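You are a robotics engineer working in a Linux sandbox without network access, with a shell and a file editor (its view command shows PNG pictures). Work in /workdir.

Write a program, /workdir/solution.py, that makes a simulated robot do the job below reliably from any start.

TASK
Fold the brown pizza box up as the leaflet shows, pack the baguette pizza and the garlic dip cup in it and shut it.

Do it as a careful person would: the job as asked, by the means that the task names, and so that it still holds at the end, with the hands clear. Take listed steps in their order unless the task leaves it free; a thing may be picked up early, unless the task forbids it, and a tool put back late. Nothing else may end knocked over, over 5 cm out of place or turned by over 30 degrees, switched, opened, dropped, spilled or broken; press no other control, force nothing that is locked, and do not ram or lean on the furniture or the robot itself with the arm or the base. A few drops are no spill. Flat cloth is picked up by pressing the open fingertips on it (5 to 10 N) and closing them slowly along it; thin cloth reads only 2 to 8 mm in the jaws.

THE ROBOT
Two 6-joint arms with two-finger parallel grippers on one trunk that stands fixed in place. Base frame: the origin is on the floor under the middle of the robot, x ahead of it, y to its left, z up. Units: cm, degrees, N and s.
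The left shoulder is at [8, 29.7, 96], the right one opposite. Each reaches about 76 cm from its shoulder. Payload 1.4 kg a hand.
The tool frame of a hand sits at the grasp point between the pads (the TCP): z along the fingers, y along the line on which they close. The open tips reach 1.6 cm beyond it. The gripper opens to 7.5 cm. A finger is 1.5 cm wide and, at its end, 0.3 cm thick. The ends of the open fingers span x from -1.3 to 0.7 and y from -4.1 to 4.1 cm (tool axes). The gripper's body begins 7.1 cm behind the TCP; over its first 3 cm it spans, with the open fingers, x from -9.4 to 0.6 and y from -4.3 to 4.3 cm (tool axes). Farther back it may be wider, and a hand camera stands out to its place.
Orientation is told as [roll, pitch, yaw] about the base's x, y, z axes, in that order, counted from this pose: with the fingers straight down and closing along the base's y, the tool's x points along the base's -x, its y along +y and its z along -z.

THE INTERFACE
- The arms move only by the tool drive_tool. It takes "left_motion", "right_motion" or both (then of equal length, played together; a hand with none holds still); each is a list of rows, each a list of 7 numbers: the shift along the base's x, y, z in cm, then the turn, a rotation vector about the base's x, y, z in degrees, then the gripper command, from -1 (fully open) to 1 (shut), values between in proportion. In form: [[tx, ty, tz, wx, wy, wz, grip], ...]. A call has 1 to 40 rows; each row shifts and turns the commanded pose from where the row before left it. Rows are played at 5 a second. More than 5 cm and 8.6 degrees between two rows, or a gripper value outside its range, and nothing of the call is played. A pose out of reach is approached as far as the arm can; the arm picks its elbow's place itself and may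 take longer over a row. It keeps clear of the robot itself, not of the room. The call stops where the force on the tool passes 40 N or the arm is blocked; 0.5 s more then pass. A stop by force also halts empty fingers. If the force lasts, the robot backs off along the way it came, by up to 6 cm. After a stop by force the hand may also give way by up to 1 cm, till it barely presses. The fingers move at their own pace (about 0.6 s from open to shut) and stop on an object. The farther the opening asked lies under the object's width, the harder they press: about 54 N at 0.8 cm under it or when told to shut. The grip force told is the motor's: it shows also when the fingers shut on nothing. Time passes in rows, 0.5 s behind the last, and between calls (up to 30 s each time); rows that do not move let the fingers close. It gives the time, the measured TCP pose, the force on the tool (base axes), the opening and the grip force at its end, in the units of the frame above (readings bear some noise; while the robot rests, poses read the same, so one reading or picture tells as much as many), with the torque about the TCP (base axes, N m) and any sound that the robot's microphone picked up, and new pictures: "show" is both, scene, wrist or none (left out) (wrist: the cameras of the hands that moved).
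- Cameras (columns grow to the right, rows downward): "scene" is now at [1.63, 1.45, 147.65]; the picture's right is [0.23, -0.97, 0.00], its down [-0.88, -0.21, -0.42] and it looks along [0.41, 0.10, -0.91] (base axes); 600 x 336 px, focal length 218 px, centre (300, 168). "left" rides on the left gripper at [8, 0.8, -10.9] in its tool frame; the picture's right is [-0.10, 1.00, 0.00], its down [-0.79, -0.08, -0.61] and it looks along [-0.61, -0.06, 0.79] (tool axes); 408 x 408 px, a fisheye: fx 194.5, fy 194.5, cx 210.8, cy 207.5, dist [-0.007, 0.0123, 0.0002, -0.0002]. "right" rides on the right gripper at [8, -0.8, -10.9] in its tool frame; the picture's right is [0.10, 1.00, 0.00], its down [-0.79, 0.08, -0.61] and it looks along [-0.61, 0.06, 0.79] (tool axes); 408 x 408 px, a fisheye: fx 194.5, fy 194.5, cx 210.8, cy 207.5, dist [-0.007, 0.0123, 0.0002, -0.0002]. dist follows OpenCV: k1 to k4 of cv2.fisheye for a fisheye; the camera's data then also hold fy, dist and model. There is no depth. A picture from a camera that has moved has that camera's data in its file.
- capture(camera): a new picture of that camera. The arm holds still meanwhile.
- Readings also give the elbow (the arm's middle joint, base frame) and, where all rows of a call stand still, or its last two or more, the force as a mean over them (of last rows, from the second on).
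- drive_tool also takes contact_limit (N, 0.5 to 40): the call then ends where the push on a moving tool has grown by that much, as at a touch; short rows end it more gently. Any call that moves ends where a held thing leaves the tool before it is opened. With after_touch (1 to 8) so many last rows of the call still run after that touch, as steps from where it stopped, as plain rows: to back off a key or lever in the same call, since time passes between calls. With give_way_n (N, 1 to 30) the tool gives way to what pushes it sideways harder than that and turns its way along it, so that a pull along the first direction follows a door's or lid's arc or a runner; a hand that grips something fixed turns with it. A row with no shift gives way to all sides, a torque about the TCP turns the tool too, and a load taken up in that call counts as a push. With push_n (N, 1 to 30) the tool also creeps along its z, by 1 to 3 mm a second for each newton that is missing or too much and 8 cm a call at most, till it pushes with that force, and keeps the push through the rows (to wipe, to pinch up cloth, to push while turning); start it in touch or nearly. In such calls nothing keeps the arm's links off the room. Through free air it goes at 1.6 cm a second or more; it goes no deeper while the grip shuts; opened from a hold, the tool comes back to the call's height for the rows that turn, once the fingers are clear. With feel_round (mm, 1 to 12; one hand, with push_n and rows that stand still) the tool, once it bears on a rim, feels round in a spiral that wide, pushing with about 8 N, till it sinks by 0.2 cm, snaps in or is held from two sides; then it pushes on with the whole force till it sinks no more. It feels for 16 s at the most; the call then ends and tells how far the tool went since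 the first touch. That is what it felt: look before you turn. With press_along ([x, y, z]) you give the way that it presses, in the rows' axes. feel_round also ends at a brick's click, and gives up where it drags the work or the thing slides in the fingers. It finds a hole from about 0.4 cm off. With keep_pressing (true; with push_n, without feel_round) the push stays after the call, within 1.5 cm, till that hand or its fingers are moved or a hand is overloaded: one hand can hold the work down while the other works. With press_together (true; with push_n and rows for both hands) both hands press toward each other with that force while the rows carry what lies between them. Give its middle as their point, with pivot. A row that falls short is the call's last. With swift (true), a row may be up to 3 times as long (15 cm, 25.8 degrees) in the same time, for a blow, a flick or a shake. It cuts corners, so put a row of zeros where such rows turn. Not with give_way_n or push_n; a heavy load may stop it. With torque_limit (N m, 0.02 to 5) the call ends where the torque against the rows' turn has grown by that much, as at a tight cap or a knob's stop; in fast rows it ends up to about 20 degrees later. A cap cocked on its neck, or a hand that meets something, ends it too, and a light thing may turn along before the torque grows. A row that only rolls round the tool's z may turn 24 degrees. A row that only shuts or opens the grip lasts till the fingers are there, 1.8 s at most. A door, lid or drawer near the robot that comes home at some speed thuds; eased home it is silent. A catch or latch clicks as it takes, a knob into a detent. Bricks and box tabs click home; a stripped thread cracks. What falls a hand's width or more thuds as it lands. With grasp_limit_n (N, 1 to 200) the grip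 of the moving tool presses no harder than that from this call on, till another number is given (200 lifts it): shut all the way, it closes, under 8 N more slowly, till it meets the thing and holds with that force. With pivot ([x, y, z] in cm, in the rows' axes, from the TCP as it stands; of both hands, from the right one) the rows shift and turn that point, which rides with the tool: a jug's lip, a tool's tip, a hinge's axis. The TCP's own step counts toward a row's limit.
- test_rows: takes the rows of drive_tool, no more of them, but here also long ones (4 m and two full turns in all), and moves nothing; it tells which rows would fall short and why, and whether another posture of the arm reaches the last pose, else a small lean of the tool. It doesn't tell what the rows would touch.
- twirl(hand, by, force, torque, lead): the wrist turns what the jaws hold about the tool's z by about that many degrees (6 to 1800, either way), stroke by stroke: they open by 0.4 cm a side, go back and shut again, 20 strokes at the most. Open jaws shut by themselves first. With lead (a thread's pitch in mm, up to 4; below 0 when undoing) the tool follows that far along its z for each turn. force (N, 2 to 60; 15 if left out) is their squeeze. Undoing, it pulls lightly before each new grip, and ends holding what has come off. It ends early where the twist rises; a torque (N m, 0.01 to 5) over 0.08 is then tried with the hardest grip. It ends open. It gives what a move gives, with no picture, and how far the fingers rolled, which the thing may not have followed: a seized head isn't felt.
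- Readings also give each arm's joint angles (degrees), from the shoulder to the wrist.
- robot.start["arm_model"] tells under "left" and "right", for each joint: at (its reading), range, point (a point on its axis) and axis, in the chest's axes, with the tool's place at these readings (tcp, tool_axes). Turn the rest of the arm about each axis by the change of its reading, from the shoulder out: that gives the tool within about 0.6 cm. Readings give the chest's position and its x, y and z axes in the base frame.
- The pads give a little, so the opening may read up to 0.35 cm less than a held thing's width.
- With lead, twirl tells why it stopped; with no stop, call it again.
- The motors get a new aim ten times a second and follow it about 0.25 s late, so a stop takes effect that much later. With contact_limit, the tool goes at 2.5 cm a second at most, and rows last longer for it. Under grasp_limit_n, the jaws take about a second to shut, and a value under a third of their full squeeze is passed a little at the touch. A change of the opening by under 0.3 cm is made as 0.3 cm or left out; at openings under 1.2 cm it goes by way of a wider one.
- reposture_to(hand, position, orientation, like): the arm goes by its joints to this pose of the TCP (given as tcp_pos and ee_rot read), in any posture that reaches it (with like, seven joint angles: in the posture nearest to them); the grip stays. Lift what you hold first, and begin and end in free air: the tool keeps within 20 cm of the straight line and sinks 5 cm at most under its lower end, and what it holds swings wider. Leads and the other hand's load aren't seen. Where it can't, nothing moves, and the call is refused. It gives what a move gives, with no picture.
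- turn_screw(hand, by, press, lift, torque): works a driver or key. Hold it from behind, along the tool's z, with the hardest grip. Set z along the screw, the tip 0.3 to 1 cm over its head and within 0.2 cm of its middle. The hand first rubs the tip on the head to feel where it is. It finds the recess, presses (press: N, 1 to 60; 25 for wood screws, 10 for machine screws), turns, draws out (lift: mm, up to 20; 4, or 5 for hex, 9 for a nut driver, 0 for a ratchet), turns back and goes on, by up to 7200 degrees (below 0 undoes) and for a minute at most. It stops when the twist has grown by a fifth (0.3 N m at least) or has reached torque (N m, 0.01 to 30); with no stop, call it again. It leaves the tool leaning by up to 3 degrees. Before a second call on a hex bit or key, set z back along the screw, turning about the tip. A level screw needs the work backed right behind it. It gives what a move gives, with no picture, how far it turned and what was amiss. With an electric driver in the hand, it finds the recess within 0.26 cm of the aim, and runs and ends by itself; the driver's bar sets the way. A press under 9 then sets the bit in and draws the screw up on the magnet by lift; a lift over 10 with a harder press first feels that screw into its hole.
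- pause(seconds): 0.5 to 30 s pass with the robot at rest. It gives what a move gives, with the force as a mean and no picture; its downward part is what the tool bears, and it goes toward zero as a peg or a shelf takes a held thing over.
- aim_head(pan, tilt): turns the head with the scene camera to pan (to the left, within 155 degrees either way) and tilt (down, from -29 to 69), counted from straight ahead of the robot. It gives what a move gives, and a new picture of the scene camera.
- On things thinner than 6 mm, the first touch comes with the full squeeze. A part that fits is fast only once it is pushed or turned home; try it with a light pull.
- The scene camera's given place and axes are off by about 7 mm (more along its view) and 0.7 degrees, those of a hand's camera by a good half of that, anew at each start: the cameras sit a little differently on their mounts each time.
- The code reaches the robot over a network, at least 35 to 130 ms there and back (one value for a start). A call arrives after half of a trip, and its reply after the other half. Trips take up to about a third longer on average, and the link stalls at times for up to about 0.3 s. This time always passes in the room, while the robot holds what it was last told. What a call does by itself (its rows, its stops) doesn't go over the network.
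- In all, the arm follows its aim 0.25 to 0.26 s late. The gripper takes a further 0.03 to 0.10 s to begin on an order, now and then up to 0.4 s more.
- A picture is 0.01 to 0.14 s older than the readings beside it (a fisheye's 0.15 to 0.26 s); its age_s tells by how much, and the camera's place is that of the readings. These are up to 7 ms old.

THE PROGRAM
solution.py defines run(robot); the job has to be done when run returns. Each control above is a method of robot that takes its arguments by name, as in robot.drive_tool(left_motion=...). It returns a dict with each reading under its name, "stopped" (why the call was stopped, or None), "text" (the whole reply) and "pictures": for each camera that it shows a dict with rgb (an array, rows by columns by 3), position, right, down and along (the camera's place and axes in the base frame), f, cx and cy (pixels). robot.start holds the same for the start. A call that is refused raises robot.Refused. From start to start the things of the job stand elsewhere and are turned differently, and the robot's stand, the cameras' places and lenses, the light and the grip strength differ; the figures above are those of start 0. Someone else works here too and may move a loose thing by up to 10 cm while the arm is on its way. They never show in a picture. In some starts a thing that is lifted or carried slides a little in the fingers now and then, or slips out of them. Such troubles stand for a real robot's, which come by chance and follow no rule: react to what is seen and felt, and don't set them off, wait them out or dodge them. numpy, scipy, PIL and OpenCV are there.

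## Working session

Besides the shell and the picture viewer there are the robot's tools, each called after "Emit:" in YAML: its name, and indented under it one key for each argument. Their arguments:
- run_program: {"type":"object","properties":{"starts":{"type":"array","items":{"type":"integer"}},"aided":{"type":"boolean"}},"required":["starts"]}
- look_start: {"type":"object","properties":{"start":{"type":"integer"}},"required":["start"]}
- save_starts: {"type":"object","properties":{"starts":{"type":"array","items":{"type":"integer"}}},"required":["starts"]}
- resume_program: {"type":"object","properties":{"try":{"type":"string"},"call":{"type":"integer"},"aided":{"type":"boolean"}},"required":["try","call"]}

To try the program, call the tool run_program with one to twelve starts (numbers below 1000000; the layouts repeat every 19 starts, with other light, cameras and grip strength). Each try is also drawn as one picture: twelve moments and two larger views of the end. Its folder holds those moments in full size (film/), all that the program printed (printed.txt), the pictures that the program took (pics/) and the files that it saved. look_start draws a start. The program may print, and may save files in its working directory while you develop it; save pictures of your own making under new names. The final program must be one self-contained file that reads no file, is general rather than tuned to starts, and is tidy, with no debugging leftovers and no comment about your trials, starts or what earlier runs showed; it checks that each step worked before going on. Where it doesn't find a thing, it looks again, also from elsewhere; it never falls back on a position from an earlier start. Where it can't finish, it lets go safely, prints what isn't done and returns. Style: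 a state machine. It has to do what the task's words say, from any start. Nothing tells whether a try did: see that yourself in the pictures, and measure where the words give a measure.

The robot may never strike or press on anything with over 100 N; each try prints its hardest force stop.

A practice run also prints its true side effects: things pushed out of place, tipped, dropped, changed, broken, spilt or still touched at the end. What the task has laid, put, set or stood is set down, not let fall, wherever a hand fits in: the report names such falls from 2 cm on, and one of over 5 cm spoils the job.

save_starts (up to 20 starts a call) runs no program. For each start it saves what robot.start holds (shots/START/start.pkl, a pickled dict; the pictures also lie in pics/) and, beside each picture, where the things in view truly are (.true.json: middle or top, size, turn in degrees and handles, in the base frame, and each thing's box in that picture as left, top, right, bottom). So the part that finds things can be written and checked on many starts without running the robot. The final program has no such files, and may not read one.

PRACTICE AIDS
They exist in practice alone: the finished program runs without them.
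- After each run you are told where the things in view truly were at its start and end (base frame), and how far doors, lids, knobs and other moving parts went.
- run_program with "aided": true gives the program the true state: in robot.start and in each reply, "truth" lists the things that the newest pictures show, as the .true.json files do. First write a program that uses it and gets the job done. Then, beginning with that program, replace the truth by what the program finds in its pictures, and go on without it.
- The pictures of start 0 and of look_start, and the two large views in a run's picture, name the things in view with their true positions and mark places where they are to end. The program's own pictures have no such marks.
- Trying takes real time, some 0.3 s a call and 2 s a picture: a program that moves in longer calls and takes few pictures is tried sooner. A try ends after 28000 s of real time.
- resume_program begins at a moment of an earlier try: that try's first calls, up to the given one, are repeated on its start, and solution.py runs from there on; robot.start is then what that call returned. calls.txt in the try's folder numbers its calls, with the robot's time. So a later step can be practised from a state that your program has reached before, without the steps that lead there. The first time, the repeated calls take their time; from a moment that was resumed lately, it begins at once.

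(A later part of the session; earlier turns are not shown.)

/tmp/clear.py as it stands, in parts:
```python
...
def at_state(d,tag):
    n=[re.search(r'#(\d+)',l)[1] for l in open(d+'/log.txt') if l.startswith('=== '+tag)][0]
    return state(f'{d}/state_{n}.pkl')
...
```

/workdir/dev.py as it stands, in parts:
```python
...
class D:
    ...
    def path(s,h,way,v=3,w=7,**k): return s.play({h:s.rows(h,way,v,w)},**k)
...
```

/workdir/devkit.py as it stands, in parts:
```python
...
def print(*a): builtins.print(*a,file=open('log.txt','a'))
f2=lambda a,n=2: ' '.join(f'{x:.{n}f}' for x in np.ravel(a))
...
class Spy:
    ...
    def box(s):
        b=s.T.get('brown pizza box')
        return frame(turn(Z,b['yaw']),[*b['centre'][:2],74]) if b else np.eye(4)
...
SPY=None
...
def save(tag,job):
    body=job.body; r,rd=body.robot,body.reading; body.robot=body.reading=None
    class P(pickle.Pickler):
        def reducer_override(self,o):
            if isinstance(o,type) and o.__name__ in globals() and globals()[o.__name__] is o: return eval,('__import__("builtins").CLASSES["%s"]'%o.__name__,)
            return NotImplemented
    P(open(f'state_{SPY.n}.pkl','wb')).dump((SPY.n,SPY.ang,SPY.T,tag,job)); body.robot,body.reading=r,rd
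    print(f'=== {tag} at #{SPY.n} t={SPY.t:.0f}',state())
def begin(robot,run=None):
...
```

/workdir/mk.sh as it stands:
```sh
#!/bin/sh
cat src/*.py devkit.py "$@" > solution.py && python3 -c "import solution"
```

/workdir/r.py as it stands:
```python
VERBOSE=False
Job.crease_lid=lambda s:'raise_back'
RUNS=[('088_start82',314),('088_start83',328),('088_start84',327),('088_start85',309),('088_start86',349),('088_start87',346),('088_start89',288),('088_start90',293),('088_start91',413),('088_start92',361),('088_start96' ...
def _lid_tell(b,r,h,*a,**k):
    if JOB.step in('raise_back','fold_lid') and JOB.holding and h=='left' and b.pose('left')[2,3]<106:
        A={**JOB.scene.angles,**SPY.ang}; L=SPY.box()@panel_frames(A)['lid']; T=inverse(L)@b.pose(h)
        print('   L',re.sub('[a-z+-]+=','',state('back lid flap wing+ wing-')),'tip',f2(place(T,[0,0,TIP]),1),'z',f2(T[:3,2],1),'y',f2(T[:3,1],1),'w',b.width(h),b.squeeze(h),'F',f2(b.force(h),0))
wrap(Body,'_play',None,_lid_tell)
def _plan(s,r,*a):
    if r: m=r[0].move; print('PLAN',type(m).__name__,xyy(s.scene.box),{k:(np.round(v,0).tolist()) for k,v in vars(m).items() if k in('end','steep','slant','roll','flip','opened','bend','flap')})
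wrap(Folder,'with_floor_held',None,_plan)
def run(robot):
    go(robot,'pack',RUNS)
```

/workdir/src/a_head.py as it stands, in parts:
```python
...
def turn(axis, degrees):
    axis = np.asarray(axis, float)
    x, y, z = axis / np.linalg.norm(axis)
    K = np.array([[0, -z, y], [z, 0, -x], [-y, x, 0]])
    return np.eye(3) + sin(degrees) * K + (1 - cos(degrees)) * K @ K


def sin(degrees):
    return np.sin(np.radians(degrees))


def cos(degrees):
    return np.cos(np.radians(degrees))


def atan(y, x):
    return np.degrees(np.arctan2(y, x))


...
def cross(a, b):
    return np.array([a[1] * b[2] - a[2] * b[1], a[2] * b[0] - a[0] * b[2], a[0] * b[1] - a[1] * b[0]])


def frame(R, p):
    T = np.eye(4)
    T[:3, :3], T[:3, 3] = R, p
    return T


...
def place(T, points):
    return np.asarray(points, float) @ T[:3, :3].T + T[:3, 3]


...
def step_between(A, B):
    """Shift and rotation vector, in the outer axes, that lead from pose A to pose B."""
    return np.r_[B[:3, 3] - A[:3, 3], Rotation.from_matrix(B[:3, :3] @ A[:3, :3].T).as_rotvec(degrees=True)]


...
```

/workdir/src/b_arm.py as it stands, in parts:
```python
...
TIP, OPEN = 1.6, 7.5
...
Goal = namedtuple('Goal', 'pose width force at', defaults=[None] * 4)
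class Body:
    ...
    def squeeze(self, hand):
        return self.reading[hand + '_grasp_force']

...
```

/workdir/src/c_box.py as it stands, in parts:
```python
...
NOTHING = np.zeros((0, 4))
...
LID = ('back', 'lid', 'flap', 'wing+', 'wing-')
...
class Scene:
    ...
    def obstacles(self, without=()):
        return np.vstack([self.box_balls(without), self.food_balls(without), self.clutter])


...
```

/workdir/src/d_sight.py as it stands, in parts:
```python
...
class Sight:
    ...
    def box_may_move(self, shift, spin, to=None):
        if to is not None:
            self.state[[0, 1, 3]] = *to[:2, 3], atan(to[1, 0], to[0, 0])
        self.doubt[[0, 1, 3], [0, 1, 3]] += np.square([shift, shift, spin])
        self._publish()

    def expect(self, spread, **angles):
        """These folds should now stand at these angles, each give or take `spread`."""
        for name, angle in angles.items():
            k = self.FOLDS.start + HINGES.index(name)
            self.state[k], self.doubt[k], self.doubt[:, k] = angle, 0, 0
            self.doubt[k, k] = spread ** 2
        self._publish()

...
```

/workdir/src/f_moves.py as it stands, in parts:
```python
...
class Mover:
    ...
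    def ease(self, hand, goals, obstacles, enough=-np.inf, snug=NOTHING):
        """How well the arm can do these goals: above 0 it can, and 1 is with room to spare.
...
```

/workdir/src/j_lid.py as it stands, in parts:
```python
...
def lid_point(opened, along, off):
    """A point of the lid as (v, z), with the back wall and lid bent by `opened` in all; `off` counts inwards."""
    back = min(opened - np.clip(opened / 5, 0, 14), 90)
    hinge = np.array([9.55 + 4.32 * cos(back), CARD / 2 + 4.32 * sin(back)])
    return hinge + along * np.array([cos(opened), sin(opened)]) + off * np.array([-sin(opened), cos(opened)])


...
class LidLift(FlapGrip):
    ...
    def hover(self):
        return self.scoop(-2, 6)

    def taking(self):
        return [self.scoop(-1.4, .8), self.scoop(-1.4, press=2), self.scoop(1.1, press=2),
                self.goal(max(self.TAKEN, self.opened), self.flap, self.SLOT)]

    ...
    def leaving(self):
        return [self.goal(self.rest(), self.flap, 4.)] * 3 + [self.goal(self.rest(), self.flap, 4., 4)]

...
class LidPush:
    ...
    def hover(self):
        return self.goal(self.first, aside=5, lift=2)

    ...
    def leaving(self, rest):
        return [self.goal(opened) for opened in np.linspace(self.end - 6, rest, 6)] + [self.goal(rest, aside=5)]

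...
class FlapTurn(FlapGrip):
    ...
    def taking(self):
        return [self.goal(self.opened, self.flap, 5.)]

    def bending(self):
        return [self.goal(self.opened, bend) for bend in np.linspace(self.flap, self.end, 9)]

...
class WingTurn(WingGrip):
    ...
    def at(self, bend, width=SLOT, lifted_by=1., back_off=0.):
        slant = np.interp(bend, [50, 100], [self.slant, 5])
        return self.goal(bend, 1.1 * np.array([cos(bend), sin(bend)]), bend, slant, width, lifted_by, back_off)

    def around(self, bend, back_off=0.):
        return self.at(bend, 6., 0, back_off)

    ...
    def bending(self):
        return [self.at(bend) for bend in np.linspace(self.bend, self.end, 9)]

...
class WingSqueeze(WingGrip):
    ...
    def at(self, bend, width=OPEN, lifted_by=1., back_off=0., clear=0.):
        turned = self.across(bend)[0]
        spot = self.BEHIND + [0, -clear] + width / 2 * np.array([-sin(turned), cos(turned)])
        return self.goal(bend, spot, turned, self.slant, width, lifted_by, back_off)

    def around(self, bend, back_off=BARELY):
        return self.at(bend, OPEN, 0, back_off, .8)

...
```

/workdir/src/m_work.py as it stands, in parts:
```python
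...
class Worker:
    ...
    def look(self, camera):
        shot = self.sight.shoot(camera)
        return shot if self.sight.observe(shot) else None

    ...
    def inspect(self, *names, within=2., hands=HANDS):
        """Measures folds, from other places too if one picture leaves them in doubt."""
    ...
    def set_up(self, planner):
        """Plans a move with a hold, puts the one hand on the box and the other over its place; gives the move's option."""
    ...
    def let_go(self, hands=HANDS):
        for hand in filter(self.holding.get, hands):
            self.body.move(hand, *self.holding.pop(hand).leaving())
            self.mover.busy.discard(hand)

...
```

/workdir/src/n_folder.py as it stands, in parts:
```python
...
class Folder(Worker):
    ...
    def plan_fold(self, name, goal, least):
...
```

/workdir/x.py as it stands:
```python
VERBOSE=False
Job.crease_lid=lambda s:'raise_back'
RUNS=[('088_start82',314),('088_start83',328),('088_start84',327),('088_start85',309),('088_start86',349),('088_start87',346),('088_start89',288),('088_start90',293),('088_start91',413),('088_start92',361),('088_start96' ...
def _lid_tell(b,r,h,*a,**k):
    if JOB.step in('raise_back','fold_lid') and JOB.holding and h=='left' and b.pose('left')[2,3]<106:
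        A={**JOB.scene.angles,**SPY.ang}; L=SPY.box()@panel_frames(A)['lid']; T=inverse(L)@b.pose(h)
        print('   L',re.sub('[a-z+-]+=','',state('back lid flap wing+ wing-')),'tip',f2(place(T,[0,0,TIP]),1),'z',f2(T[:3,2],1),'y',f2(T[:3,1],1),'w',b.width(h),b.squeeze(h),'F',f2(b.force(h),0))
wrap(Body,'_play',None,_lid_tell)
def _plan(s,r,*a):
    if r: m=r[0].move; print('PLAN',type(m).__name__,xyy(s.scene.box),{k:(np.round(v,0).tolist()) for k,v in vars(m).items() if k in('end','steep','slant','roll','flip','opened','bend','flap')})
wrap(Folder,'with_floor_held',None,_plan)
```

```bash
cd /workdir && cut -c1-170 runs/092_start89/log.txt
```

```text
  #291 see l ok -0.6 0.2 -0.4 0.1 inner=93/100~0 top=86/79~0
STROKE #293 t741 from -0 end 30 0.0 0.0 1.0 1.0 inset 0.77 z -0.23 skew -0.2
  felt 1.05
  -> #296 side-=89 bear-=84 fear-=90 inner=100 top=79 front=89 side+=89 bear+=92 fear+=90 flap=7
STROKE #303 t760 from 6 end 33 0.0 0.0 1.0 1.0 inset 2.12 z -0.22 skew -0.3
  #304 box moved 0.1 0.4 0.0
  felt 2.39
  -> #306 flap=10
STROKE #313 t779 from 9 end 37 0.0 0.0 1.0 1.0 inset 2.04 z -0.21 skew -0.1
  felt 2.17
  -> #316 flap=13
PLAN LidLift 39.0 9.0 2.0 {'opened': 0.0, 'flap': 11.0, 'end': 80, 'roll': -28, 'flip': 1}
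SLIDE 39.8 15.1 0.8 -> 39.0 9.0 2.0
  slide from 39.8 15.1 0.8 ('left', '0 4', '0.9 -0.5 0.0', '0.0 0.0 -1.0')
  #325 box moved -0.6 -4.9 3.0
  slid 39.5 9.9 3.0
PLAN LidLift 39.5 9.9 3.0 {'opened': 0.0, 'flap': 11.0, 'end': 80, 'roll': -28, 'flip': 1}
   L #334 0 -0 13 0 0 tip -0.2 36.9 6.7 z 0.5 -0.7 -0.5 y -0.0 0.6 -0.8 w 2.11 0.0 F -0 0 1
   L #336 0 -0 13 0 0 tip -0.2 36.7 1.5 z 0.5 -0.7 -0.5 y 0.0 0.6 -0.8 w 2.11 0.1 F -1 -1 2
   L #337 2 2 14 0 0 tip -0.3 33.5 0.7 z 0.5 -0.8 -0.5 y 0.0 0.5 -0.9 w 2.11 0.7 F 0 0 -0
   L #338 2 4 29 0 0 tip -0.2 33.3 0.7 z 0.5 -0.8 -0.4 y 0.0 0.5 -0.9 w 0.24 23.7 F 0 1 -0
   L #339 49 32 12 0 0 tip -0.2 33.2 0.5 z 0.5 -0.9 -0.2 y 0.0 0.2 -1.0 w 0.24 23.4 F -1 1 -1
   L #340 13 11 13 0 0 tip -0.2 33.4 0.2 z 0.5 -0.9 -0.2 y 0.0 0.2 -1.0 w 0.24 23.2 F -0 -0 1
   L #341 13 11 13 0 0 tip -2.2 36.5 1.2 z 0.5 -0.9 -0.2 y 0.0 0.2 -1.0 w 4.03 0.0 F 0 -1 -0
PLAN LidPush 39.4 9.9 2.5 {'end': 106, 'flip': 1}
   L #350 13 11 13 0 0 tip 0.0 34.5 -2.4 z 0.3 -0.9 -0.2 y 0.0 0.2 -1.0 w 0.07 0.0 F -0 -1 -1
PLAN LidPush 39.0 12.1 2.1 {'end': 106, 'flip': 1}
PLAN LidPush 39.3 10.0 2.7 {'end': 106, 'flip': 1}
   L #361 13 11 13 0 0 tip -0.7 34.7 -2.5 z 0.3 -0.9 -0.2 y -0.0 0.2 -1.0 w 0.07 0.0 F 2 1 -0
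  #362 see l ok -0.7 0.4 -0.4 1.0 back=10/13~1 inner=93/100~0 top=86/79~0 lid=14/11~1
   L #364 80 29 13 0 0 tip -0.6 28.1 -0.2 z 0.1 -0.5 0.9 y -0.0 -0.9 -0.5 w 0.07 0.2 F -1 1 0
   L #365 33 12 13 0 0 tip -1.1 32.4 -7.5 z 0.3 -1.0 0.1 y -0.0 -0.1 -1.0 w 0.07 0.1 F -0 -1 1
  #368 see l ok -0.6 0.1 -0.4 0.7 inner=93/100~0 top=86/79~0
=== fold_lid at #368 t=927 #368 
PLAN WingTurn 39.4 9.8 2.7 {'opened': 45.0, 'bend': 0.0, 'end': 105, 'steep': [40, 60], 'slant': -18}
   L #374 33 12 13 0 0 tip 10.1 36.9 -0.3 z 0.3 -0.9 -0.0 y -0.0 0.0 -1.0 w 6.0 0.1 F 1 1 -0
  #375 see l ok -0.7 0.1 -0.4 0.5 inner=93/100~0 top=86/79~0 flap=16/13~1
   L #376 33 12 13 0 0 tip 10.1 27.9 -0.3 z 0.3 -0.9 -0.0 y 0.0 0.0 -1.0 w 2.4 0.1 F 0 0 -1
   L #377 33 12 13 0 0 tip 10.1 27.9 -0.2 z 0.3 -0.9 -0.0 y -0.0 0.0 -1.0 w 0.29 2.5 F -1 0 -1
   L #378 40 21 10 100 0 tip 7.4 27.8 1.8 z 0.0 -1.0 -0.0 y 1.0 0.0 0.2 w 0.36 7.2 F 1 1 1
  #379 ! stopped in row 12 (left hand): the held thing left the tool; the commanded pose is now the measured one
   L #379 38 13 10 59 0 tip 8.8 27.9 1.6 z 0.1 -1.0 0.2 y 0.9 0.0 -0.5 w 0.29 2.2 F -1 -1 0
  #383 see l ok -0.7 0.4 -0.4 -0.0 inner=93/100~0 top=86/79~0 flap=14/10~1 wing+=58/52~3
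  #385 see l ok -0.7 0.3 -0.4 0.1 inner=93/100~0 top=86/79~0
PLAN WingSqueeze 39.3 10.0 2.1 {'opened': 45.0, 'bend': 54.0, 'end': 154, 'steep': [50, 50], 'slant': -18}
   L #392 33 12 10 52 0 tip 8.1 37.2 -0.9 z 0.2 -0.9 -0.3 y -0.8 0.1 -0.6 w 7.49 0.0 F 1 1 0
   L #394 37 13 12 52 0 tip 8.3 28.1 0.5 z 0.2 -0.9 -0.3 y -0.8 0.0 -0.6 w 7.49 0.1 F 1 1 -0
   L #395 37 13 12 51 0 tip 7.9 27.9 -0.0 z 0.2 -1.0 -0.2 y -0.8 -0.0 -0.6 w 6.02 1.3 F 1 -1 -0
  #396 box moved -0.2 0.0 2.0
   L #397 37 14 12 85 0 tip 7.8 27.9 1.2 z 0.3 -0.9 0.0 y 0.0 -0.0 -1.0 w 3.55 26.3 F 2 -1 0
   L #398 34 12 12 52 0 tip 9.1 36.9 0.3 z 0.2 -0.9 -0.3 y -0.6 0.1 -0.8 w 7.46 0.1 F -0 0 0
PLAN WingSqueeze 39.3 9.9 3.7 {'opened': 45.0, 'bend': 52.0, 'end': 154, 'steep': [40, 40], 'slant': -18}
   L #409 34 12 12 52 0 tip 8.8 36.8 -0.7 z 0.2 -1.0 -0.2 y -0.8 0.0 -0.6 w 7.46 0.0 F 0 -0 -0
   L #411 34 12 12 52 0 tip 8.8 28.1 0.4 z 0.2 -1.0 -0.2 y -0.8 0.0 -0.6 w 7.46 0.0 F 1 0 -1
   L #412 34 12 13 52 0 tip 8.3 27.9 -0.0 z 0.2 -1.0 -0.2 y -0.8 0.0 -0.6 w 6.1 1.5 F 0 -1 -1
   L #414 33 13 11 122 0 tip 7.0 27.9 1.1 z 0.3 -1.0 0.0 y 0.0 -0.0 -1.0 w 3.12 26.0 F -1 -2 0
   L #415 34 12 11 71 0 tip 8.9 37.0 0.8 z 0.2 -1.0 -0.2 y -0.6 0.0 -0.8 w 7.49 0.0 F -1 -2 0
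PLAN WingSqueeze 39.3 9.9 4.6 {'opened': 46.0, 'bend': 71.0, 'end': 168, 'steep': [40, 40], 'slant': -18}
   L #424 34 12 11 71 0 tip 8.5 37.1 0.6 z 0.2 -1.0 -0.2 y -0.7 0.0 -0.7 w 7.49 0.1 F 1 1 1
   L #426 34 12 11 71 0 tip 8.4 28.0 1.2 z 0.2 -1.0 -0.2 y -0.7 0.0 -0.7 w 7.49 0.2 F 1 1 0
  #427 ! stopped in row 5 (left hand): the held thing left the tool; the commanded pose is now the measured one
   L #427 34 13 12 75 0 tip 7.9 27.8 0.6 z 0.2 -1.0 -0.2 y -0.6 0.0 -0.8 w 5.33 1.2 F 0 0 1
  #429 ! stopped in row 20 (left hand): the held thing left the tool; the commanded pose is now the measured one
   L #429 35 11 11 171 0 tip 6.0 28.1 -0.2 z 0.3 -1.0 -0.0 y -0.0 0.0 -1.0 w 0.7 3.8 F -1 0 -1
   L #431 34 11 11 98 0 tip 7.9 37.3 1.6 z 0.3 -0.9 -0.2 y -0.5 0.0 -0.9 w 7.46 0.1 F -1 -0 -1
PLAN WingTurn 39.0 13.0 2.0 {'opened': 46.0, 'bend': -0.0, 'end': 105, 'steep': [60, 60], 'slant': -18}
SLIDE 39.3 9.8 5.5 -> 39.0 13.0 2.0
  slide from 39.3 9.8 5.5 ('left', '0 4', '0.9 -0.5 0.0', '0.0 0.0 -1.0')
  #442 box moved -0.3 2.7 -3.0
  #444 see s ok -0.6 0.1 -0.4 0.9 back=35/31~1 inner=93/100~0 top=86/79~0
  #445 see l ok -0.6 0.1 -0.4 0.7 inner=93/100~0 top=86/79~0
  slid 39.0 12.4 2.7
PLAN WingTurn 39.0 12.4 2.7 {'opened': 43.0, 'bend': -0.0, 'end': 105, 'steep': [60, 60], 'slant': -18}
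   L #451 31 11 11 98 0 tip -11.8 36.8 -0.2 z 0.4 -0.9 -0.3 y -0.0 0.3 -0.9 w 6.0 0.0 F 0 1 -0
   L #453 43 14 11 98 0 tip -11.6 27.6 1.0 z 0.4 -0.9 -0.1 y -0.0 0.1 -1.0 w 2.33 0.5 F -1 1 0
   L #454 45 15 11 98 -0 tip -11.6 27.5 0.1 z 0.4 -0.9 -0.0 y -0.0 0.0 -1.0 w 0.29 1.5 F 1 0 -0
   L #455 41 18 10 98 100 tip -9.2 27.5 1.8 z -0.2 -0.7 -0.7 y -1.0 0.0 0.3 w 0.38 4.4 F 0 2 3
   L #456 32 12 10 98 53 tip -9.7 36.3 0.1 z 0.3 -0.8 -0.6 y -0.8 0.2 -0.6 w 6.0 0.0 F -1 -0 0
PLAN WingSqueeze 38.9 12.3 3.7 {'opened': 44.0, 'bend': 52.0, 'end': 154, 'steep': [70, 70], 'slant': -18}
   L #465 32 12 10 98 53 tip -9.6 37.6 -2.0 z 0.2 -1.0 -0.1 y 0.8 0.3 -0.5 w 7.49 0.1 F 0 -0 1
   L #467 52 18 13 98 53 tip -9.3 27.6 0.8 z 0.2 -0.9 0.3 y 0.8 0.0 -0.6 w 7.49 0.0 F -0 1 0
   L #468 52 18 17 98 54 tip -9.3 27.3 0.4 z 0.2 -0.9 0.3 y 0.8 -0.0 -0.6 w 6.07 1.6 F -0 -1 0
   L #470 48 23 15 98 100 tip -8.7 27.2 1.7 z 0.4 -0.9 0.0 y -0.0 -0.0 -1.0 w 3.58 26.8 F -2 -0 0
   L #471 32 12 15 98 52 tip -9.5 37.1 -0.5 z 0.3 -0.9 -0.2 y 0.6 0.4 -0.7 w 7.49 0.1 F -0 -1 0
  #474 see l ok -0.7 -0.1 -0.4 0.4 inner=93/100~0 top=86/79~0 flap=12/15~1
PLAN WingSqueeze 38.9 12.3 3.4 {'opened': 44.0, 'bend': 54.0, 'end': 168, 'steep': [70, 70], 'slant': -18}
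   L #480 32 12 15 98 52 tip -9.7 37.5 -1.6 z 0.3 -1.0 -0.1 y 0.8 0.3 -0.6 w 7.49 0.0 F 0 1 0
  #481 see l ok -0.7 -0.0 -0.4 0.4 inner=93/100~0 top=86/79~0
   L #482 52 18 15 98 52 tip -9.4 27.5 1.1 z 0.3 -0.9 0.3 y 0.8 0.0 -0.6 w 7.49 0.1 F 0 1 -0
  #483 ! stopped in row 5 (left hand): the held thing left the tool; the commanded pose is now the measured one
   L #483 52 18 16 98 51 tip -9.6 27.2 0.6 z 0.2 -0.9 0.3 y 0.8 -0.0 -0.6 w 5.83 0.5 F 1 -1 1
   L #486 49 22 15 98 103 tip -9.0 27.1 1.7 z 0.4 -0.9 0.0 y -0.0 -0.1 -1.0 w 3.55 26.4 F -2 -2 -0
   L #487 32 12 15 98 60 tip -9.7 37.3 -0.3 z 0.4 -0.9 -0.2 y 0.5 0.4 -0.8 w 7.46 0.1 F -0 -2 -1
PLAN WingSqueeze 38.9 12.3 2.5 {'opened': 44.0, 'bend': 60.0, 'end': 168, 'steep': [70, 70], 'slant': -18}
   L #497 32 12 15 98 60 tip -9.7 37.5 -1.6 z 0.3 -1.0 -0.1 y 0.8 0.3 -0.6 w 7.46 0.2 F -0 -1 0
   L #499 52 18 15 98 60 tip -9.5 27.6 1.3 z 0.3 -0.9 0.3 y 0.7 0.0 -0.7 w 7.46 0.5 F 1 1 1
   L #500 52 18 16 98 61 tip -9.3 27.3 0.7 z 0.3 -0.9 0.3 y 0.7 -0.0 -0.7 w 5.9 4.4 F -0 -1 0
  #501 ! stopped in row 27 (left hand): the held thing left the tool; the commanded pose is now the measured one
   L #501 53 18 13 98 172 tip -7.3 27.4 0.3 z 0.4 -0.9 -0.0 y 0.0 0.0 -1.0 w 0.6 54.8 F 1 -0 -1
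   L #503 34 12 13 98 99 tip -9.4 37.1 -1.4 z 0.4 -0.9 -0.2 y 0.5 0.3 -0.8 w 7.49 0.0 F 0 -1 -0
PLAN FlapTurn 39.0 12.4 2.6 {'opened': 46.0, 'flap': 12.0, 'end': 122, 'roll': -15, 'flip': 1}
  #512 box moved -0.3 -0.4 0.0
   L #513 33 12 13 97 99 tip -2.4 38.7 1.9 z 0.3 -0.9 -0.2 y -0.0 0.2 -1.0 w 5.14 0.1 F -0 0 1
   L #515 33 12 13 97 99 tip -0.8 33.1 0.7 z 0.3 -0.9 -0.2 y -0.0 0.2 -1.0 w 5.14 0.1 F -0 -0 1
   L #516 34 12 12 97 99 tip -0.8 32.9 -0.0 z 0.3 -0.9 -0.2 y -0.0 0.2 -1.0 w 0.24 28.8 F 0 0 1
   L #517 32 14 120 97 99 tip -1.0 31.4 0.7 z 0.2 0.5 -0.8 y -0.0 0.9 0.5 w 0.24 28.8 F -2 1 1
   L #518 33 12 63 97 99 tip -2.6 34.5 6.5 z 0.2 -0.4 -0.9 y -0.0 0.9 -0.4 w 4.99 0.1 F -0 0 -0
=== pack at #522 t=1377 #522 
```

```bash
cd /workdir; cat > /tmp/reach4.py <<'E'
import sys; sys.path.insert(0,'/tmp')
from clear import *
job=at_state('runs/088_start89','pack'); sc=job.scene; sc.clutter=NOTHING; sc.food={}
sc.angles.update({'wing+':0,'wing-':0,'flap':12,'back':32,'lid':8})
A=(30,40,50,60,70,80,90,100)
def pose(side,flip,a,turned,slant):
    slope=0 if flip>0 else 42
    leading=np.array([.6*flip-2*sin(slope),0,TIP-2*cos(slope)])
    ray,tilt=np.array([side*cos(turned),0,sin(turned)]),slope+slant
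    z,x=-cos(tilt)*Y-sin(tilt)*ray,flip*(sin(tilt)*Y-cos(tilt)*ray)
    R=turn(X,a)@np.array([x,cross(z,x),z]).T
    return sc.box@frame(R,[side*8.58,*lid_point(a,16,1)]-R@leading)
for x,y,yaw in ((40,13,2),(45,13,2)):
    sc.box=frame(turn(Z,yaw),[x,y,74]); obst=sc.obstacles(LID); print('BOX',x,y,yaw,'   (columns: raised 30..100; groups: turned)')
    for side in (1,-1):
      for flip in (1,-1):
        for slant in (-18,0,12,25,45,70):
            row=[]
            for turned in (0,30,52,80,105,120,135,150):
                E=[min(job.mover.ease('left',[Goal(pose(side,flip,a,turned,slant),1.)],obst),1)*10 for a in A]
                row.append(f'{turned}:'+''.join('.' if e<=0 else str(min(int(e),9)) for e in E))
            if re.search(r':\.*\d',' '.join(row)): print(f' {side:2d} f{flip:2d} {slant:3d}',' '.join(row))
E
python3 /tmp/reach4.py
```

```text
BOX 40 13 2    (columns: raised 30..100; groups: turned)
  1 f 1 -18 0:99999999 30:.9999999 52:..999999 80:...79999 105:....0664 120:......1. 135:........ 150:........
  1 f 1   0 0:...243.. 30:...454.. 52:..26762. 80:..59996. 105:...29993 120:.....495 135:.......5 150:........
  1 f 1  12 0:........ 30:........ 52:........ 80:.48985.. 105:..089991 120:....2998 135:......28 150:........
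  1 f 1  25 0:........ 30:........ 52:........ 80:48984... 105:.069999. 120:...16999 135:......49 150:........
  1 f 1  45 0:........ 30:........ 52:........ 80:9984.... 105:4999995. 120:.0379999 135:.....269 150:........
  1 f 1  70 0:........ 30:........ 52:........ 80:994..... 105:999998.. 120:7899999. 135:0......3 150:........
  1 f-1 -18 0:........ 30:........ 52:........ 80:279861.. 105:9999997. 120:99999997 135:99999999 150:99999999
  1 f-1   0 0:........ 30:........ 52:........ 80:8985.... 105:9999994. 120:99999998 135:99999999 150:99999999
  1 f-1  12 0:........ 30:........ 52:........ 80:9971.... 105:999999.. 120:99999995 135:99999999 150:99999999
  1 f-1  25 0:........ 30:........ 52:........ 80:994..... 105:999997.. 120:9999999. 135:99999999 150:99999999
  1 f-1  45 0:........ 30:........ 52:........ 80:97...... 105:99994... 120:999997.. 135:9999996. 150:99999992
  1 f-1  70 0:........ 30:........ 52:........ 80:9....... 105:999..... 120:9993.... 135:9991.... 150:0.......
 -1 f 1 -18 0:........ 30:........ 52:......59 80:....1999 105:...99999 120:..999999 135:.6999999 150:27999999
 -1 f 1   0 0:3....... 30:.......6 52:.....399 80:...19999 105:..999999 120:.8999999 135:18999999 150:18999999
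 -1 f 1  12 0:2....... 30:......19 52:.....999 80:...99999 105:.6999997 120:69999995 135:38999994 150:05999983
 -1 f 1  25 0:........ 30:......79 52:....7999 80:..799995 105:3999995. 120:9999972. 135:4789740. 150:.14542..
 -1 f 1  45 0:........ 30:.....696 52:...89999 80:.999996. 105:999992.. 120:99973... 135:4431.... 150:........
 -1 f 1  70 0:........ 30:....298. 52:.5999990 80:999994.. 105:9998.... 120:995..... 135:30...... 150:........
 -1 f-1 -18 0:..999999 30:99999999 52:99999999 80:9999996. 105:99999... 120:99990... 135:5781.... 150:032.....
 -1 f-1   0 0:...30799 30:09999999 52:99999998 80:999996.. 105:99990... 120:9993.... 135:443..... 150:........
 -1 f-1  12 0:.....686 30:.299999. 52:9999999. 80:99999... 105:9996.... 120:997..... 135:31...... 150:........
 -1 f-1  25 0:........ 30:...01... 52:999999.. 80:9999.... 105:999..... 120:993..... 135:1....... 150:........
 -1 f-1  45 0:........ 30:....050. 52:35996... 80:999..... 105:99...... 120:94...... 135:........ 150:........
 -1 f-1  70 0:........ 30:........ 52:.16..... 80:92...... 105:6....... 120:2....... 135:........ 150:........
BOX 45 13 2    (columns: raised 30..100; groups: turned)
  1 f 1 -18 0:39999999 30:.6999999 52:..599999 80:....575. 105:........ 120:........ 135:........ 150:........
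  1 f 1   0 0:........ 30:........ 52:........ 80:...01... 105:...364.. 120:.....43. 135:........ 150:........
  1 f 1  12 0:........ 30:........ 52:........ 80:........ 105:..18980. 120:....2790 135:......06 150:........
  1 f 1  25 0:........ 30:........ 52:........ 80:........ 105:.279990. 120:...16994 135:......27 150:........
  1 f 1  45 0:........ 30:........ 52:........ 80:........ 105:699999.. 120:.1379998 135:......27 150:........
  1 f 1  70 0:........ 30:........ 52:........ 80:4....... 105:999993.. 120:7899999. 135:1....... 150:........
  1 f-1 -18 0:........ 30:........ 52:........ 80:........ 105:799997.. 120:9999999. 135:99999999 150:99999999
  1 f-1   0 0:........ 30:........ 52:........ 80:........ 105:999998.. 120:99999993 135:99999999 150:99999999
  1 f-1  12 0:........ 30:........ 52:........ 80:........ 105:999997.. 120:99999993 135:99999999 150:99999999
  1 f-1  25 0:........ 30:........ 52:........ 80:1....... 105:999993.. 120:9999999. 135:99999999 150:99999999
  1 f-1  45 0:........ 30:........ 52:........ 80:2....... 105:99999... 120:9999970. 135:9999999. 150:99999997
  1 f-1  70 0:........ 30:........ 52:........ 80:........ 105:999..... 120:9995.... 135:9996.... 150:83......
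 -1 f 1 -18 0:........ 30:........ 52:......29 80:....3999 105:..199999 120:.0999999 135:.7999999 150:29999999
 -1 f 1   0 0:........ 30:.......1 52:.....199 80:...49999 105:.2999999 120:.7999999 135:.7999999 150:.6999999
 -1 f 1  12 0:........ 30:.......4 52:.....799 80:..099999 105:.9999994 120:39999981 135:.5999960 150:.168984.
 -1 f 1  25 0:........ 30:......08 52:....4999 80:..999994 105:7999993. 120:699984.. 135:.24530.. 150:...0....
 -1 f 1  45 0:........ 30:......49 52:...59999 80:3999995. 105:99997... 120:9973.... 135:........ 150:........
 -1 f 1  70 0:........ 30:.......7 52:15999993 80:999994.. 105:9995.... 120:950..... 135:........ 150:........
 -1 f-1 -18 0:79999999 30:99999999 52:99999999 80:9999999. 105:999990.. 120:7999.... 135:1460.... 150:..0.....
 -1 f-1   0 0:.1699999 30:99999999 52:99999999 80:999999.. 105:99992... 120:8973.... 135:........ 150:........
 -1 f-1  12 0:01379999 30:99999999 52:99999997 80:999991.. 105:9996.... 120:973..... 135:........ 150:........
 -1 f-1  25 0:.4113599 30:99999999 52:9999999. 80:99994... 105:999..... 120:84...... 135:........ 150:........
 -1 f-1  45 0:.......0 30:...0376. 52:999991.. 80:9991.... 105:99...... 120:6....... 135:........ 150:........
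 -1 f-1  70 0:........ 30:........ 52:689..... 80:97...... 105:7....... 120:........ 135:........ 150:........
```

```bash
cd /workdir && tail -3 runs/092_start89/calls.txt && sed -n 366,370p runs/092_start89/calls.txt && cat x.py > r.py && cat >> r.py <<'E'
def step(body,g,**o):
    return body.move('left',g,**o) or body.move('left',g,**o)
def run(robot):
    job,tag=begin(robot,('092_start89',368)); body,scene,sight=job.body,job.scene,job.sight
    job.step='x'
    name='wing+'
    hand,move,_=job.set_up(lambda least: job.plan_fold(name,154,least)); move.box=scene.box
    body.move(hand,move.hover(),*move.taking(),speed=1.2,spin=4,wait=2)
    for g in move.bending()+move.leaving(): step(body,g,speed=1.5,spin=5,grasp_limit_n=30)
    job.let_go(); sight.expect(5,**{name:52}); job.inspect(name,'back','lid'); save('turned',job)
    hand,move,_=job.set_up(lambda least: job.plan_fold(name,154,least))
    for inset,over,lead,push in ((3.7,.5,.3,0),(3.7,.5,0,0),(3.7,.5,-.3,0),(3.7,.5,0,2),(3.7,.5,0,4),(4.2,.5,0,0),(3.7,-.3,0,0),(3.7,-.3,0,2),(4.2,-.3,0,2),(3.,-.3,0,2),(3.7,-.9,0,2)):
        job.look('left'); move.box=scene.box; move.end=105; move.BEHIND=np.array([-inset,-.15])
        def across(bend):
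            chord=3.35*np.array([cos(bend),sin(bend)])+[0,.15]-move.BEHIND
            lean=max(atan(*chord)-np.degrees(np.arcsin(min((over-2.15*sin(move.slant))/np.linalg.norm(chord),1))),0)
            return -lean,chord@[sin(lean),cos(lean)]
        move.across=across
        body.move(hand,move.hover(),*move.taking(),speed=1.5,spin=4,wait=2); B=SPY.box(); out=[]
        for b in np.linspace(move.bend,105,6):
            g=move.at(b,across(b)[1]); g=g._replace(width=g.width-lead,force=-push*move.side*scene.box[:3,0]*(b>move.bend+1),at=place(g.pose,[0,0,TIP]))
            step(body,g,speed=1,spin=4,wait=1,grasp_limit_n=30)
            off=(body.pose(hand)-g.pose)[:3,3]@scene.box[:3,0]
            out.append(f'{b:.0f}>{SPY.ang[name]:.0f} {body.squeeze(hand):.0f}N o{off:.1f}')
        print('V',inset,over,lead,push,'|',' | '.join(out),'| yaw',f2(step_between(B,SPY.box())[5],1))
        for g in (move.at(75,across(75)[1]+.8),move.at(move.bend),move.around(move.bend),move.hover()): step(body,g,speed=2,spin=5)
        sight.box_may_move(.3,1.5)
E
./mk.sh r.py
```

```text
520 1377.1 s drive_tool
521 1377.3 s capture
522 1378.4 s capture
366 920.2 s drive_tool
367 927.4 s drive_tool
368 927.5 s capture
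369 928.0 s capture
370 930.5 s drive_tool
```

Emit:
resume_program:
  try: "092_start89"
  call: 368
  aided: true

```text
start 89: the program ran to its end; ended at 1250 s after 207 calls; force stops 0; side effects: pizza box is still touched; picture: runs/093_start89/film.png
truly, at the start (base frame, cm): brown pizza box middle [43.5, 12.5, 74.1], turned 3.0 degrees; baguette pizza middle [39.5, -15.5, 75.3], turned 109.0 degrees; brown pizza box inside top [43.5, 12.6, 74.3], turned 3.0 degrees; garlic dip cup middle [62.0, -10.5, 75.4], turned 31.0 degrees; brown pizza box left side middle [32.3, 11.9, 74.1], turned to 0.0 degrees (shut 90.0, open 0.0); brown pizza box left back ear middle [31.7, 23.5, 74.1], turned to 0.0 degrees (shut 90.0, open 0.0); brown pizza box back wall middle [42.9, 24.2, 74.1], turned to -0.0 degrees (shut 90.0, open 0.0); brown pizza box left front ear middle [32.9, 0.0, 74.1], turned to -0.0 degrees (shut 90.0, open 0.0); brown pizza box inner wall middle [44.4, -4.2, 74.1], turned to 0.0 degrees (shut 90.0, open 0.0); brown pizza box wall top middle [44.2, -1.7, 74.1], turned to 0.0 degrees (shut 90.0, open 0.0); brown pizza box front wall middle [44.1, 0.7, 74.1], turned to -0.0 degrees (shut 90.0, open 0.0); brown pizza box left lid wing middle [32.1, 35.1, 74.1], turned to 0.0 degrees (shut 90.0, open 0.0); brown pizza box right side middle [54.7, 13.0, 74.1], turned to 0.0 degrees (shut 90.0, open 0.0); brown pizza box lid middle [42.3, 35.4, 74.1], turned to 0.0 degrees (shut 90.0, open 0.0); brown pizza box right back ear middle [54.1, 24.7, 74.1], turned to 0.0 degrees (shut 90.0, open 0.0); brown pizza box right front ear middle [55.3, 1.1, 74.1], turned to -0.0 degrees (shut 90.0, open 0.0)
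truly, at the end (base frame, cm): brown pizza box middle [38.5, 9.0, 74.1], turned 25.0 degrees; baguette pizza middle [39.4, -17.7, 75.3], turned 180.0 degrees; brown pizza box inside top [38.4, 9.2, 74.3], turned 25.0 degrees; garlic dip cup middle [62.0, -10.5, 75.4], turned 31.0 degrees; brown pizza box inner wall middle [42.3, 1.0, 76.5], turned to 99.5 degrees (shut 90.0, open 0.0); brown pizza box front wall middle [42.6, 0.4, 76.3], turned to 89.4 degrees (shut 90.0, open 0.0); brown pizza box wall top middle [42.4, 0.7, 78.5], turned to 79.4 degrees (shut 90.0, open 0.0); brown pizza box right side middle [46.7, 12.9, 76.3], turned to 88.5 degrees (shut 90.0, open 0.0); brown pizza box right front ear middle [48.2, 3.4, 76.4], turned to 89.5 degrees (shut 90.0, open 0.0); brown pizza box left side middle [30.2, 5.1, 76.3], turned to 88.6 degrees (shut 90.0, open 0.0); brown pizza box left front ear middle [36.7, -2.1, 76.4], turned to 89.5 degrees (shut 90.0, open 0.0); brown pizza box lid flap middle [27.0, 33.1, 91.0], turned to 14.6 degrees (shut 90.0, open 0.0); brown pizza box right back ear middle [40.5, 20.2, 76.3], turned to 91.6 degrees (shut 90.0, open 0.0); brown pizza box back wall middle [33.6, 19.3, 75.3], turned to 33.6 degrees (shut 90.0, open 0.0); brown pizza box left back ear middle [28.4, 14.7, 76.3], turned to 83.9 degrees (shut 90.0, open 0.0); brown pizza box right lid wing middle [39.1, 30.1, 84.1], turned to 51.7 degrees (shut 90.0, open 0.0)
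truly, parts that move: brown pizza box left side turns from 90 (shut) to 0 (open) degrees: 0 at the start, 0 to 88.7 on the way, 88.6 at the end; brown pizza box left back ear turns from 90 (shut) to 0 (open) degrees: 0 at the start, 0 to 85.4 on the way, 83.9 at the end; brown pizza box back wall turns from 90 (shut) to 0 (open) degrees: -0 at the start, -0 to 79.6 on the way, 33.6 at the end; brown pizza box left front ear turns from 90 (shut) to 0 (open) degrees: -0 at the start, -0 to 89.5 on the way, 89.5 at the end; brown pizza box inner wall turns from 90 (shut) to 0 (open) degrees: 0 at the start, 0 to 99.6 on the way, 99.5 at the end; brown pizza box wall top turns from 90 (shut) to 0 (open) degrees: 0 at the start, 0 to 79.4 on the way, 79.4 at the end; brown pizza box front wall turns from 90 (shut) to 0 (open) degrees: -0 at the start, -0 to 89.4 on the way, 89.4 at the end; brown pizza box left lid wing turns from 90 (shut) to 0 (open) degrees: 0 at the start, 0 to 0.1 on the way, 0.1 at the end
```

```bash
cd /workdir && grep -v ' see ' runs/093_start89/log.txt | cut -c1-190
```

```text
PLAN WingTurn 39.4 9.8 2.7 {'opened': 45.0, 'bend': 0.0, 'end': 105, 'steep': [40, 60], 'slant': -18}
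  #380 box moved -0.4 -0.2 -1.0
  #380 ! stopped in row 3 (left hand): the held thing left the tool; the commanded pose is now the measured one
  #390 ! stopped in row 1 (left hand): the held thing left the tool; the commanded pose is now the measured one
  #392 ! stopped in row 3 (left hand): the held thing left the tool; the commanded pose is now the measured one
  #402 ! left hand out of reach, approached as far as the arm can: row 5 (row 5: joint 4 at its end (1 is at the should
  #403 ! left hand out of reach, approached as far as the arm can: row 1 (row 1: joint 4 at its end (1 is at the should
=== turned at #408 t=997 #408 side-=89 bear-=84 back=33 fear-=90 inner=100 top=79 front=89 side+=89 lid=11 bear+=92 fear+=90 flap=10 wing+=50
PLAN WingSqueeze 39.3 9.8 2.3 {'opened': 45.0, 'bend': 55.0, 'end': 154, 'steep': [50, 50], 'slant': -18}
  #421 ! stopped in row 2 (left hand): the held thing left the tool; the commanded pose is now the measured one
  #426 ! stopped in row 3 (left hand): the held thing left the tool; the commanded pose is now the measured one
V 3.7 0.5 0.3 0 | 55>48 7N o0.2 | 65>38 0N o0.2 | 75>40 0N o0.1 | 85>48 0N o0.2 | 95>49 0N o0.3 | 105>45 0N o0.2 | yaw 2.0
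  #437 ! stopped in row 2 (left hand): the held thing left the tool; the commanded pose is now the measured one
V 3.7 0.5 0 0 | 55>45 0N o-0.1 | 65>42 0N o-0.0 | 75>43 0N o0.3 | 85>46 0N o0.4 | 95>46 0N o0.2 | 105>46 0N o-0.1 | yaw 1.0
V 3.7 0.5 -0.3 0 | 55>46 0N o-0.1 | 65>47 0N o0.1 | 75>42 0N o0.0 | 85>42 0N o-0.1 | 95>42 0N o-0.2 | 105>42 0N o-0.2 | yaw 1.0
  #466 ! stopped in row 3 (left hand): the held thing left the tool; the commanded pose is now the measured one
V 3.7 0.5 0 2 | 55>40 2N o0.1 | 65>47 1N o0.0 | 75>54 1N o0.1 | 85>53 11N o-0.2 | 95>50 0N o-1.2 | 105>50 0N o-1.2 | yaw 1.0
  #479 ! stopped in row 3 (left hand): the held thing left the tool; the commanded pose is now the measured one
V 3.7 0.5 0 4 | 55>48 2N o0.0 | 65>56 1N o-0.4 | 75>66 2N o-0.5 | 85>38 0N o-2.4 | 95>38 0N o-2.6 | 105>38 0N o-2.5 | yaw 3.0
  #494 ! stopped in row 3 (left hand): the held thing left the tool; the commanded pose is now the measured one
V 4.2 0.5 0 0 | 55>37 2N o0.1 | 65>42 0N o0.2 | 75>47 0N o0.4 | 85>49 8N o0.3 | 95>41 0N o-0.1 | 105>41 0N o-0.0 | yaw 2.0
  #509 ! stopped in row 3 (left hand): the held thing left the tool; the commanded pose is now the measured one
V 3.7 -0.3 0 0 | 55>41 0N o0.1 | 65>43 0N o0.3 | 75>45 1N o0.4 | 85>47 0N o0.7 | 95>38 0N o0.4 | 105>42 0N o0.7 | yaw 1.0
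  #521 ! stopped in row 3 (left hand): the held thing left the tool; the commanded pose is now the measured one
V 3.7 -0.3 0 2 | 55>42 0N o-0.0 | 65>48 1N o0.0 | 75>54 1N o0.2 | 85>51 2N o0.1 | 95>42 1N o-0.6 | 105>47 6N o-0.4 | yaw 3.0
  #537 ! stopped in row 3 (left hand): the held thing left the tool; the commanded pose is now the measured one
V 4.2 -0.3 0 2 | 55>47 0N o-0.1 | 65>53 1N o-0.1 | 75>60 1N o-0.0 | 85>71 4N o-0.1 | 95>82 6N o-0.2 | 105>52 2N o0.1 | yaw 3.0
  #547 ! stopped in row 3 (left hand): the held thing left the tool; the commanded pose is now the measured one
  #550 ! stopped in row 3 (left hand): the held thing left the tool; the commanded pose is now the measured one
  #554 ! stopped in row 3 (left hand): the held thing left the tool; the commanded pose is now the measured one
  #557 box moved 1.0 -0.2 3.0
  #557 ! stopped in row 3 (left hand): the held thing left the tool; the commanded pose is now the measured one
V 3.0 -0.3 0 2 | 55>52 7N o-0.4 | 65>52 3N o-0.3 | 75>52 1N o-0.1 | 85>58 3N o-0.1 | 95>47 1N o-0.8 | 105>48 2N o-0.7 | yaw 6.0
V 3.7 -0.9 0 2 | 55>47 0N o-0.1 | 65>54 0N o-0.5 | 75>60 1N o-0.3 | 85>65 1N o-0.1 | 95>72 1N o0.2 | 105>75 2N o0.4 | yaw 0.0
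```

```bash
cd /workdir; cat x.py > r.py && cat >> r.py <<'E'
def step(body,g,**o):
    return body.move('left',g,**o) or body.move('left',g,**o)
def run(robot):
    job,tag=begin(robot,('093_start89',408)); body,scene,sight=job.body,job.scene,job.sight
    job.step='x'
    name='wing+'
    hand,move,_=job.set_up(lambda least: job.plan_fold(name,154,least))
    for r,i0,push,end,cont in ((2.4,3.4,2,105,0),(2.4,3.4,2,105,1),(2.4,3.4,3.5,105,1),(2.4,3.4,0,105,1),(2.8,3.4,2,105,1),(2.0,3.4,2,105,1),(2.4,2.6,2,105,1),(2.4,4.,2,105,1),(2.4,3.4,2,154,0)):
        job.look('left'); move.box=scene.box; move.end=end
        def across(bend):
            move.BEHIND=np.array([-np.interp(bend,[55,154],[i0,i0-.5]),-.15])
            chord=r*np.array([cos(bend),sin(bend)])+.15*np.array([sin(bend),-cos(bend)])-move.BEHIND
            lean=max(atan(*chord)-np.degrees(np.arcsin(min((-1.75*sin(move.slant))/np.linalg.norm(chord),1))),0)
            lean=min(lean,172-bend)
            return -lean,chord@[sin(lean),cos(lean)]
        move.across=across
        body.move(hand,move.hover(),*move.taking(),speed=1.5,spin=4,wait=2); B=SPY.box(); out=[]; gs=[]
        bends=np.linspace(move.bend,end,6 if end<110 else 11)
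        for b in bends:
            g=move.at(b,across(b)[1]); gs.append(g._replace(force=-push*move.side*scene.box[:3,0]*np.clip((b-move.bend)/30,0,1),at=place(g.pose,[0,0,TIP])))
        def tell(b,g):
            off=(body.pose(hand)-g.pose)[:3,3]@scene.box[:3,0]
            out.append(f'{b:.0f}>{SPY.ang[name]:.0f} {body.squeeze(hand):.0f}N o{off:.1f}')
        if cont:
            step(body,gs[0],speed=1,spin=4,wait=3,grasp_limit_n=30); tell(bends[0],gs[0])
            body.move(hand,*gs[1:],speed=1,spin=3,wait=2); tell(end,gs[-1])
        else:
            for b,g in zip(bends,gs): step(body,g,speed=1,spin=4,wait=1,grasp_limit_n=30); tell(b,g)
        print('V',r,i0,push,f'psi0 {across(move.bend)[0]:.0f}','|',' | '.join(out),'| yaw',f2(step_between(B,SPY.box())[5],1))
        for g in (move.at(75,across(75)[1]+.8),move.at(move.bend),move.around(move.bend),move.hover()): step(body,g,speed=2,spin=5)
        print('  rest',SPY.ang[name])
        sight.box_may_move(.3,1.5)
E
./mk.sh r.py
```

```text
(no output)
```

Emit:
resume_program:
  try: "093_start89"
  call: 408
  aided: true

```text
start 89: the program ran to its end; ended at 1146 s after 94 calls; force stops 0; side effects: pizza box is still touched; picture: runs/094_start89/film.png
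truly, at the start (base frame, cm): brown pizza box middle [43.5, 12.5, 74.1], turned 3.0 degrees; baguette pizza middle [39.5, -15.5, 75.3], turned 109.0 degrees; brown pizza box inside top [43.5, 12.6, 74.3], turned 3.0 degrees; garlic dip cup middle [62.0, -10.5, 75.4], turned 31.0 degrees; brown pizza box left side middle [32.3, 11.9, 74.1], turned to 0.0 degrees (shut 90.0, open 0.0); brown pizza box left back ear middle [31.7, 23.5, 74.1], turned to 0.0 degrees (shut 90.0, open 0.0); brown pizza box back wall middle [42.9, 24.2, 74.1], turned to -0.0 degrees (shut 90.0, open 0.0); brown pizza box left front ear middle [32.9, 0.0, 74.1], turned to -0.0 degrees (shut 90.0, open 0.0); brown pizza box inner wall middle [44.4, -4.2, 74.1], turned to 0.0 degrees (shut 90.0, open 0.0); brown pizza box wall top middle [44.2, -1.7, 74.1], turned to 0.0 degrees (shut 90.0, open 0.0); brown pizza box front wall middle [44.1, 0.7, 74.1], turned to -0.0 degrees (shut 90.0, open 0.0); brown pizza box left lid wing middle [32.1, 35.1, 74.1], turned to 0.0 degrees (shut 90.0, open 0.0); brown pizza box right side middle [54.7, 13.0, 74.1], turned to 0.0 degrees (shut 90.0, open 0.0); brown pizza box lid middle [42.3, 35.4, 74.1], turned to 0.0 degrees (shut 90.0, open 0.0); brown pizza box right back ear middle [54.1, 24.7, 74.1], turned to 0.0 degrees (shut 90.0, open 0.0); brown pizza box right front ear middle [55.3, 1.1, 74.1], turned to -0.0 degrees (shut 90.0, open 0.0)
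truly, at the end (base frame, cm): brown pizza box middle [36.8, 9.0, 74.1], turned 22.0 degrees; baguette pizza middle [39.4, -17.7, 75.3], turned 180.0 degrees; brown pizza box inside top [36.7, 9.1, 74.3], turned 22.0 degrees; garlic dip cup middle [62.0, -10.5, 75.4], turned 31.0 degrees; brown pizza box inner wall middle [40.1, 0.7, 76.5], turned to 99.6 degrees (shut 90.0, open 0.0); brown pizza box front wall middle [40.4, 0.1, 76.3], turned to 89.4 degrees (shut 90.0, open 0.0); brown pizza box wall top middle [40.2, 0.4, 78.5], turned to 79.3 degrees (shut 90.0, open 0.0); brown pizza box right side middle [45.2, 12.4, 76.3], turned to 88.6 degrees (shut 90.0, open 0.0); brown pizza box left front ear middle [34.3, -2.0, 76.4], turned to 89.5 degrees (shut 90.0, open 0.0); brown pizza box left side middle [28.3, 5.5, 76.3], turned to 88.6 degrees (shut 90.0, open 0.0); brown pizza box lid flap middle [26.8, 33.7, 91.0], turned to 15.0 degrees (shut 90.0, open 0.0); brown pizza box right back ear middle [39.5, 19.9, 76.3], turned to 91.7 degrees (shut 90.0, open 0.0); brown pizza box back wall middle [32.5, 19.5, 75.3], turned to 33.6 degrees (shut 90.0, open 0.0); brown pizza box left back ear middle [27.0, 15.2, 76.3], turned to 83.9 degrees (shut 90.0, open 0.0); brown pizza box right lid wing middle [38.7, 30.0, 84.1], turned to 50.3 degrees (shut 90.0, open 0.0); brown pizza box lid middle [29.5, 27.0, 83.0], turned to 12.1 degrees (shut 90.0, open 0.0)
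truly, parts that move: brown pizza box left side turns from 90 (shut) to 0 (open) degrees: 0 at the start, 0 to 88.6 on the way, 88.6 at the end; brown pizza box left back ear turns from 90 (shut) to 0 (open) degrees: 0 at the start, 0 to 84 on the way, 83.9 at the end; brown pizza box back wall turns from 90 (shut) to 0 (open) degrees: -0 at the start, -0 to 39.7 on the way, 33.6 at the end; brown pizza box left front ear turns from 90 (shut) to 0 (open) degrees: -0 at the start, -0 to 89.5 on the way, 89.5 at the end; brown pizza box inner wall turns from 90 (shut) to 0 (open) degrees: 0 at the start, 0 to 99.6 on the way, 99.6 at the end; brown pizza box wall top turns from 90 (shut) to 0 (open) degrees: 0 at the start, 0 to 79.3 on the way, 79.3 at the end; brown pizza box front wall turns from 90 (shut) to 0 (open) degrees: -0 at the start, -0 to 89.4 on the way, 89.4 at the end; brown pizza box left lid wing turns from 90 (shut) to 0 (open) degrees: 0 at the start, 0 to 0.1 on the way, 0.1 at the end
```

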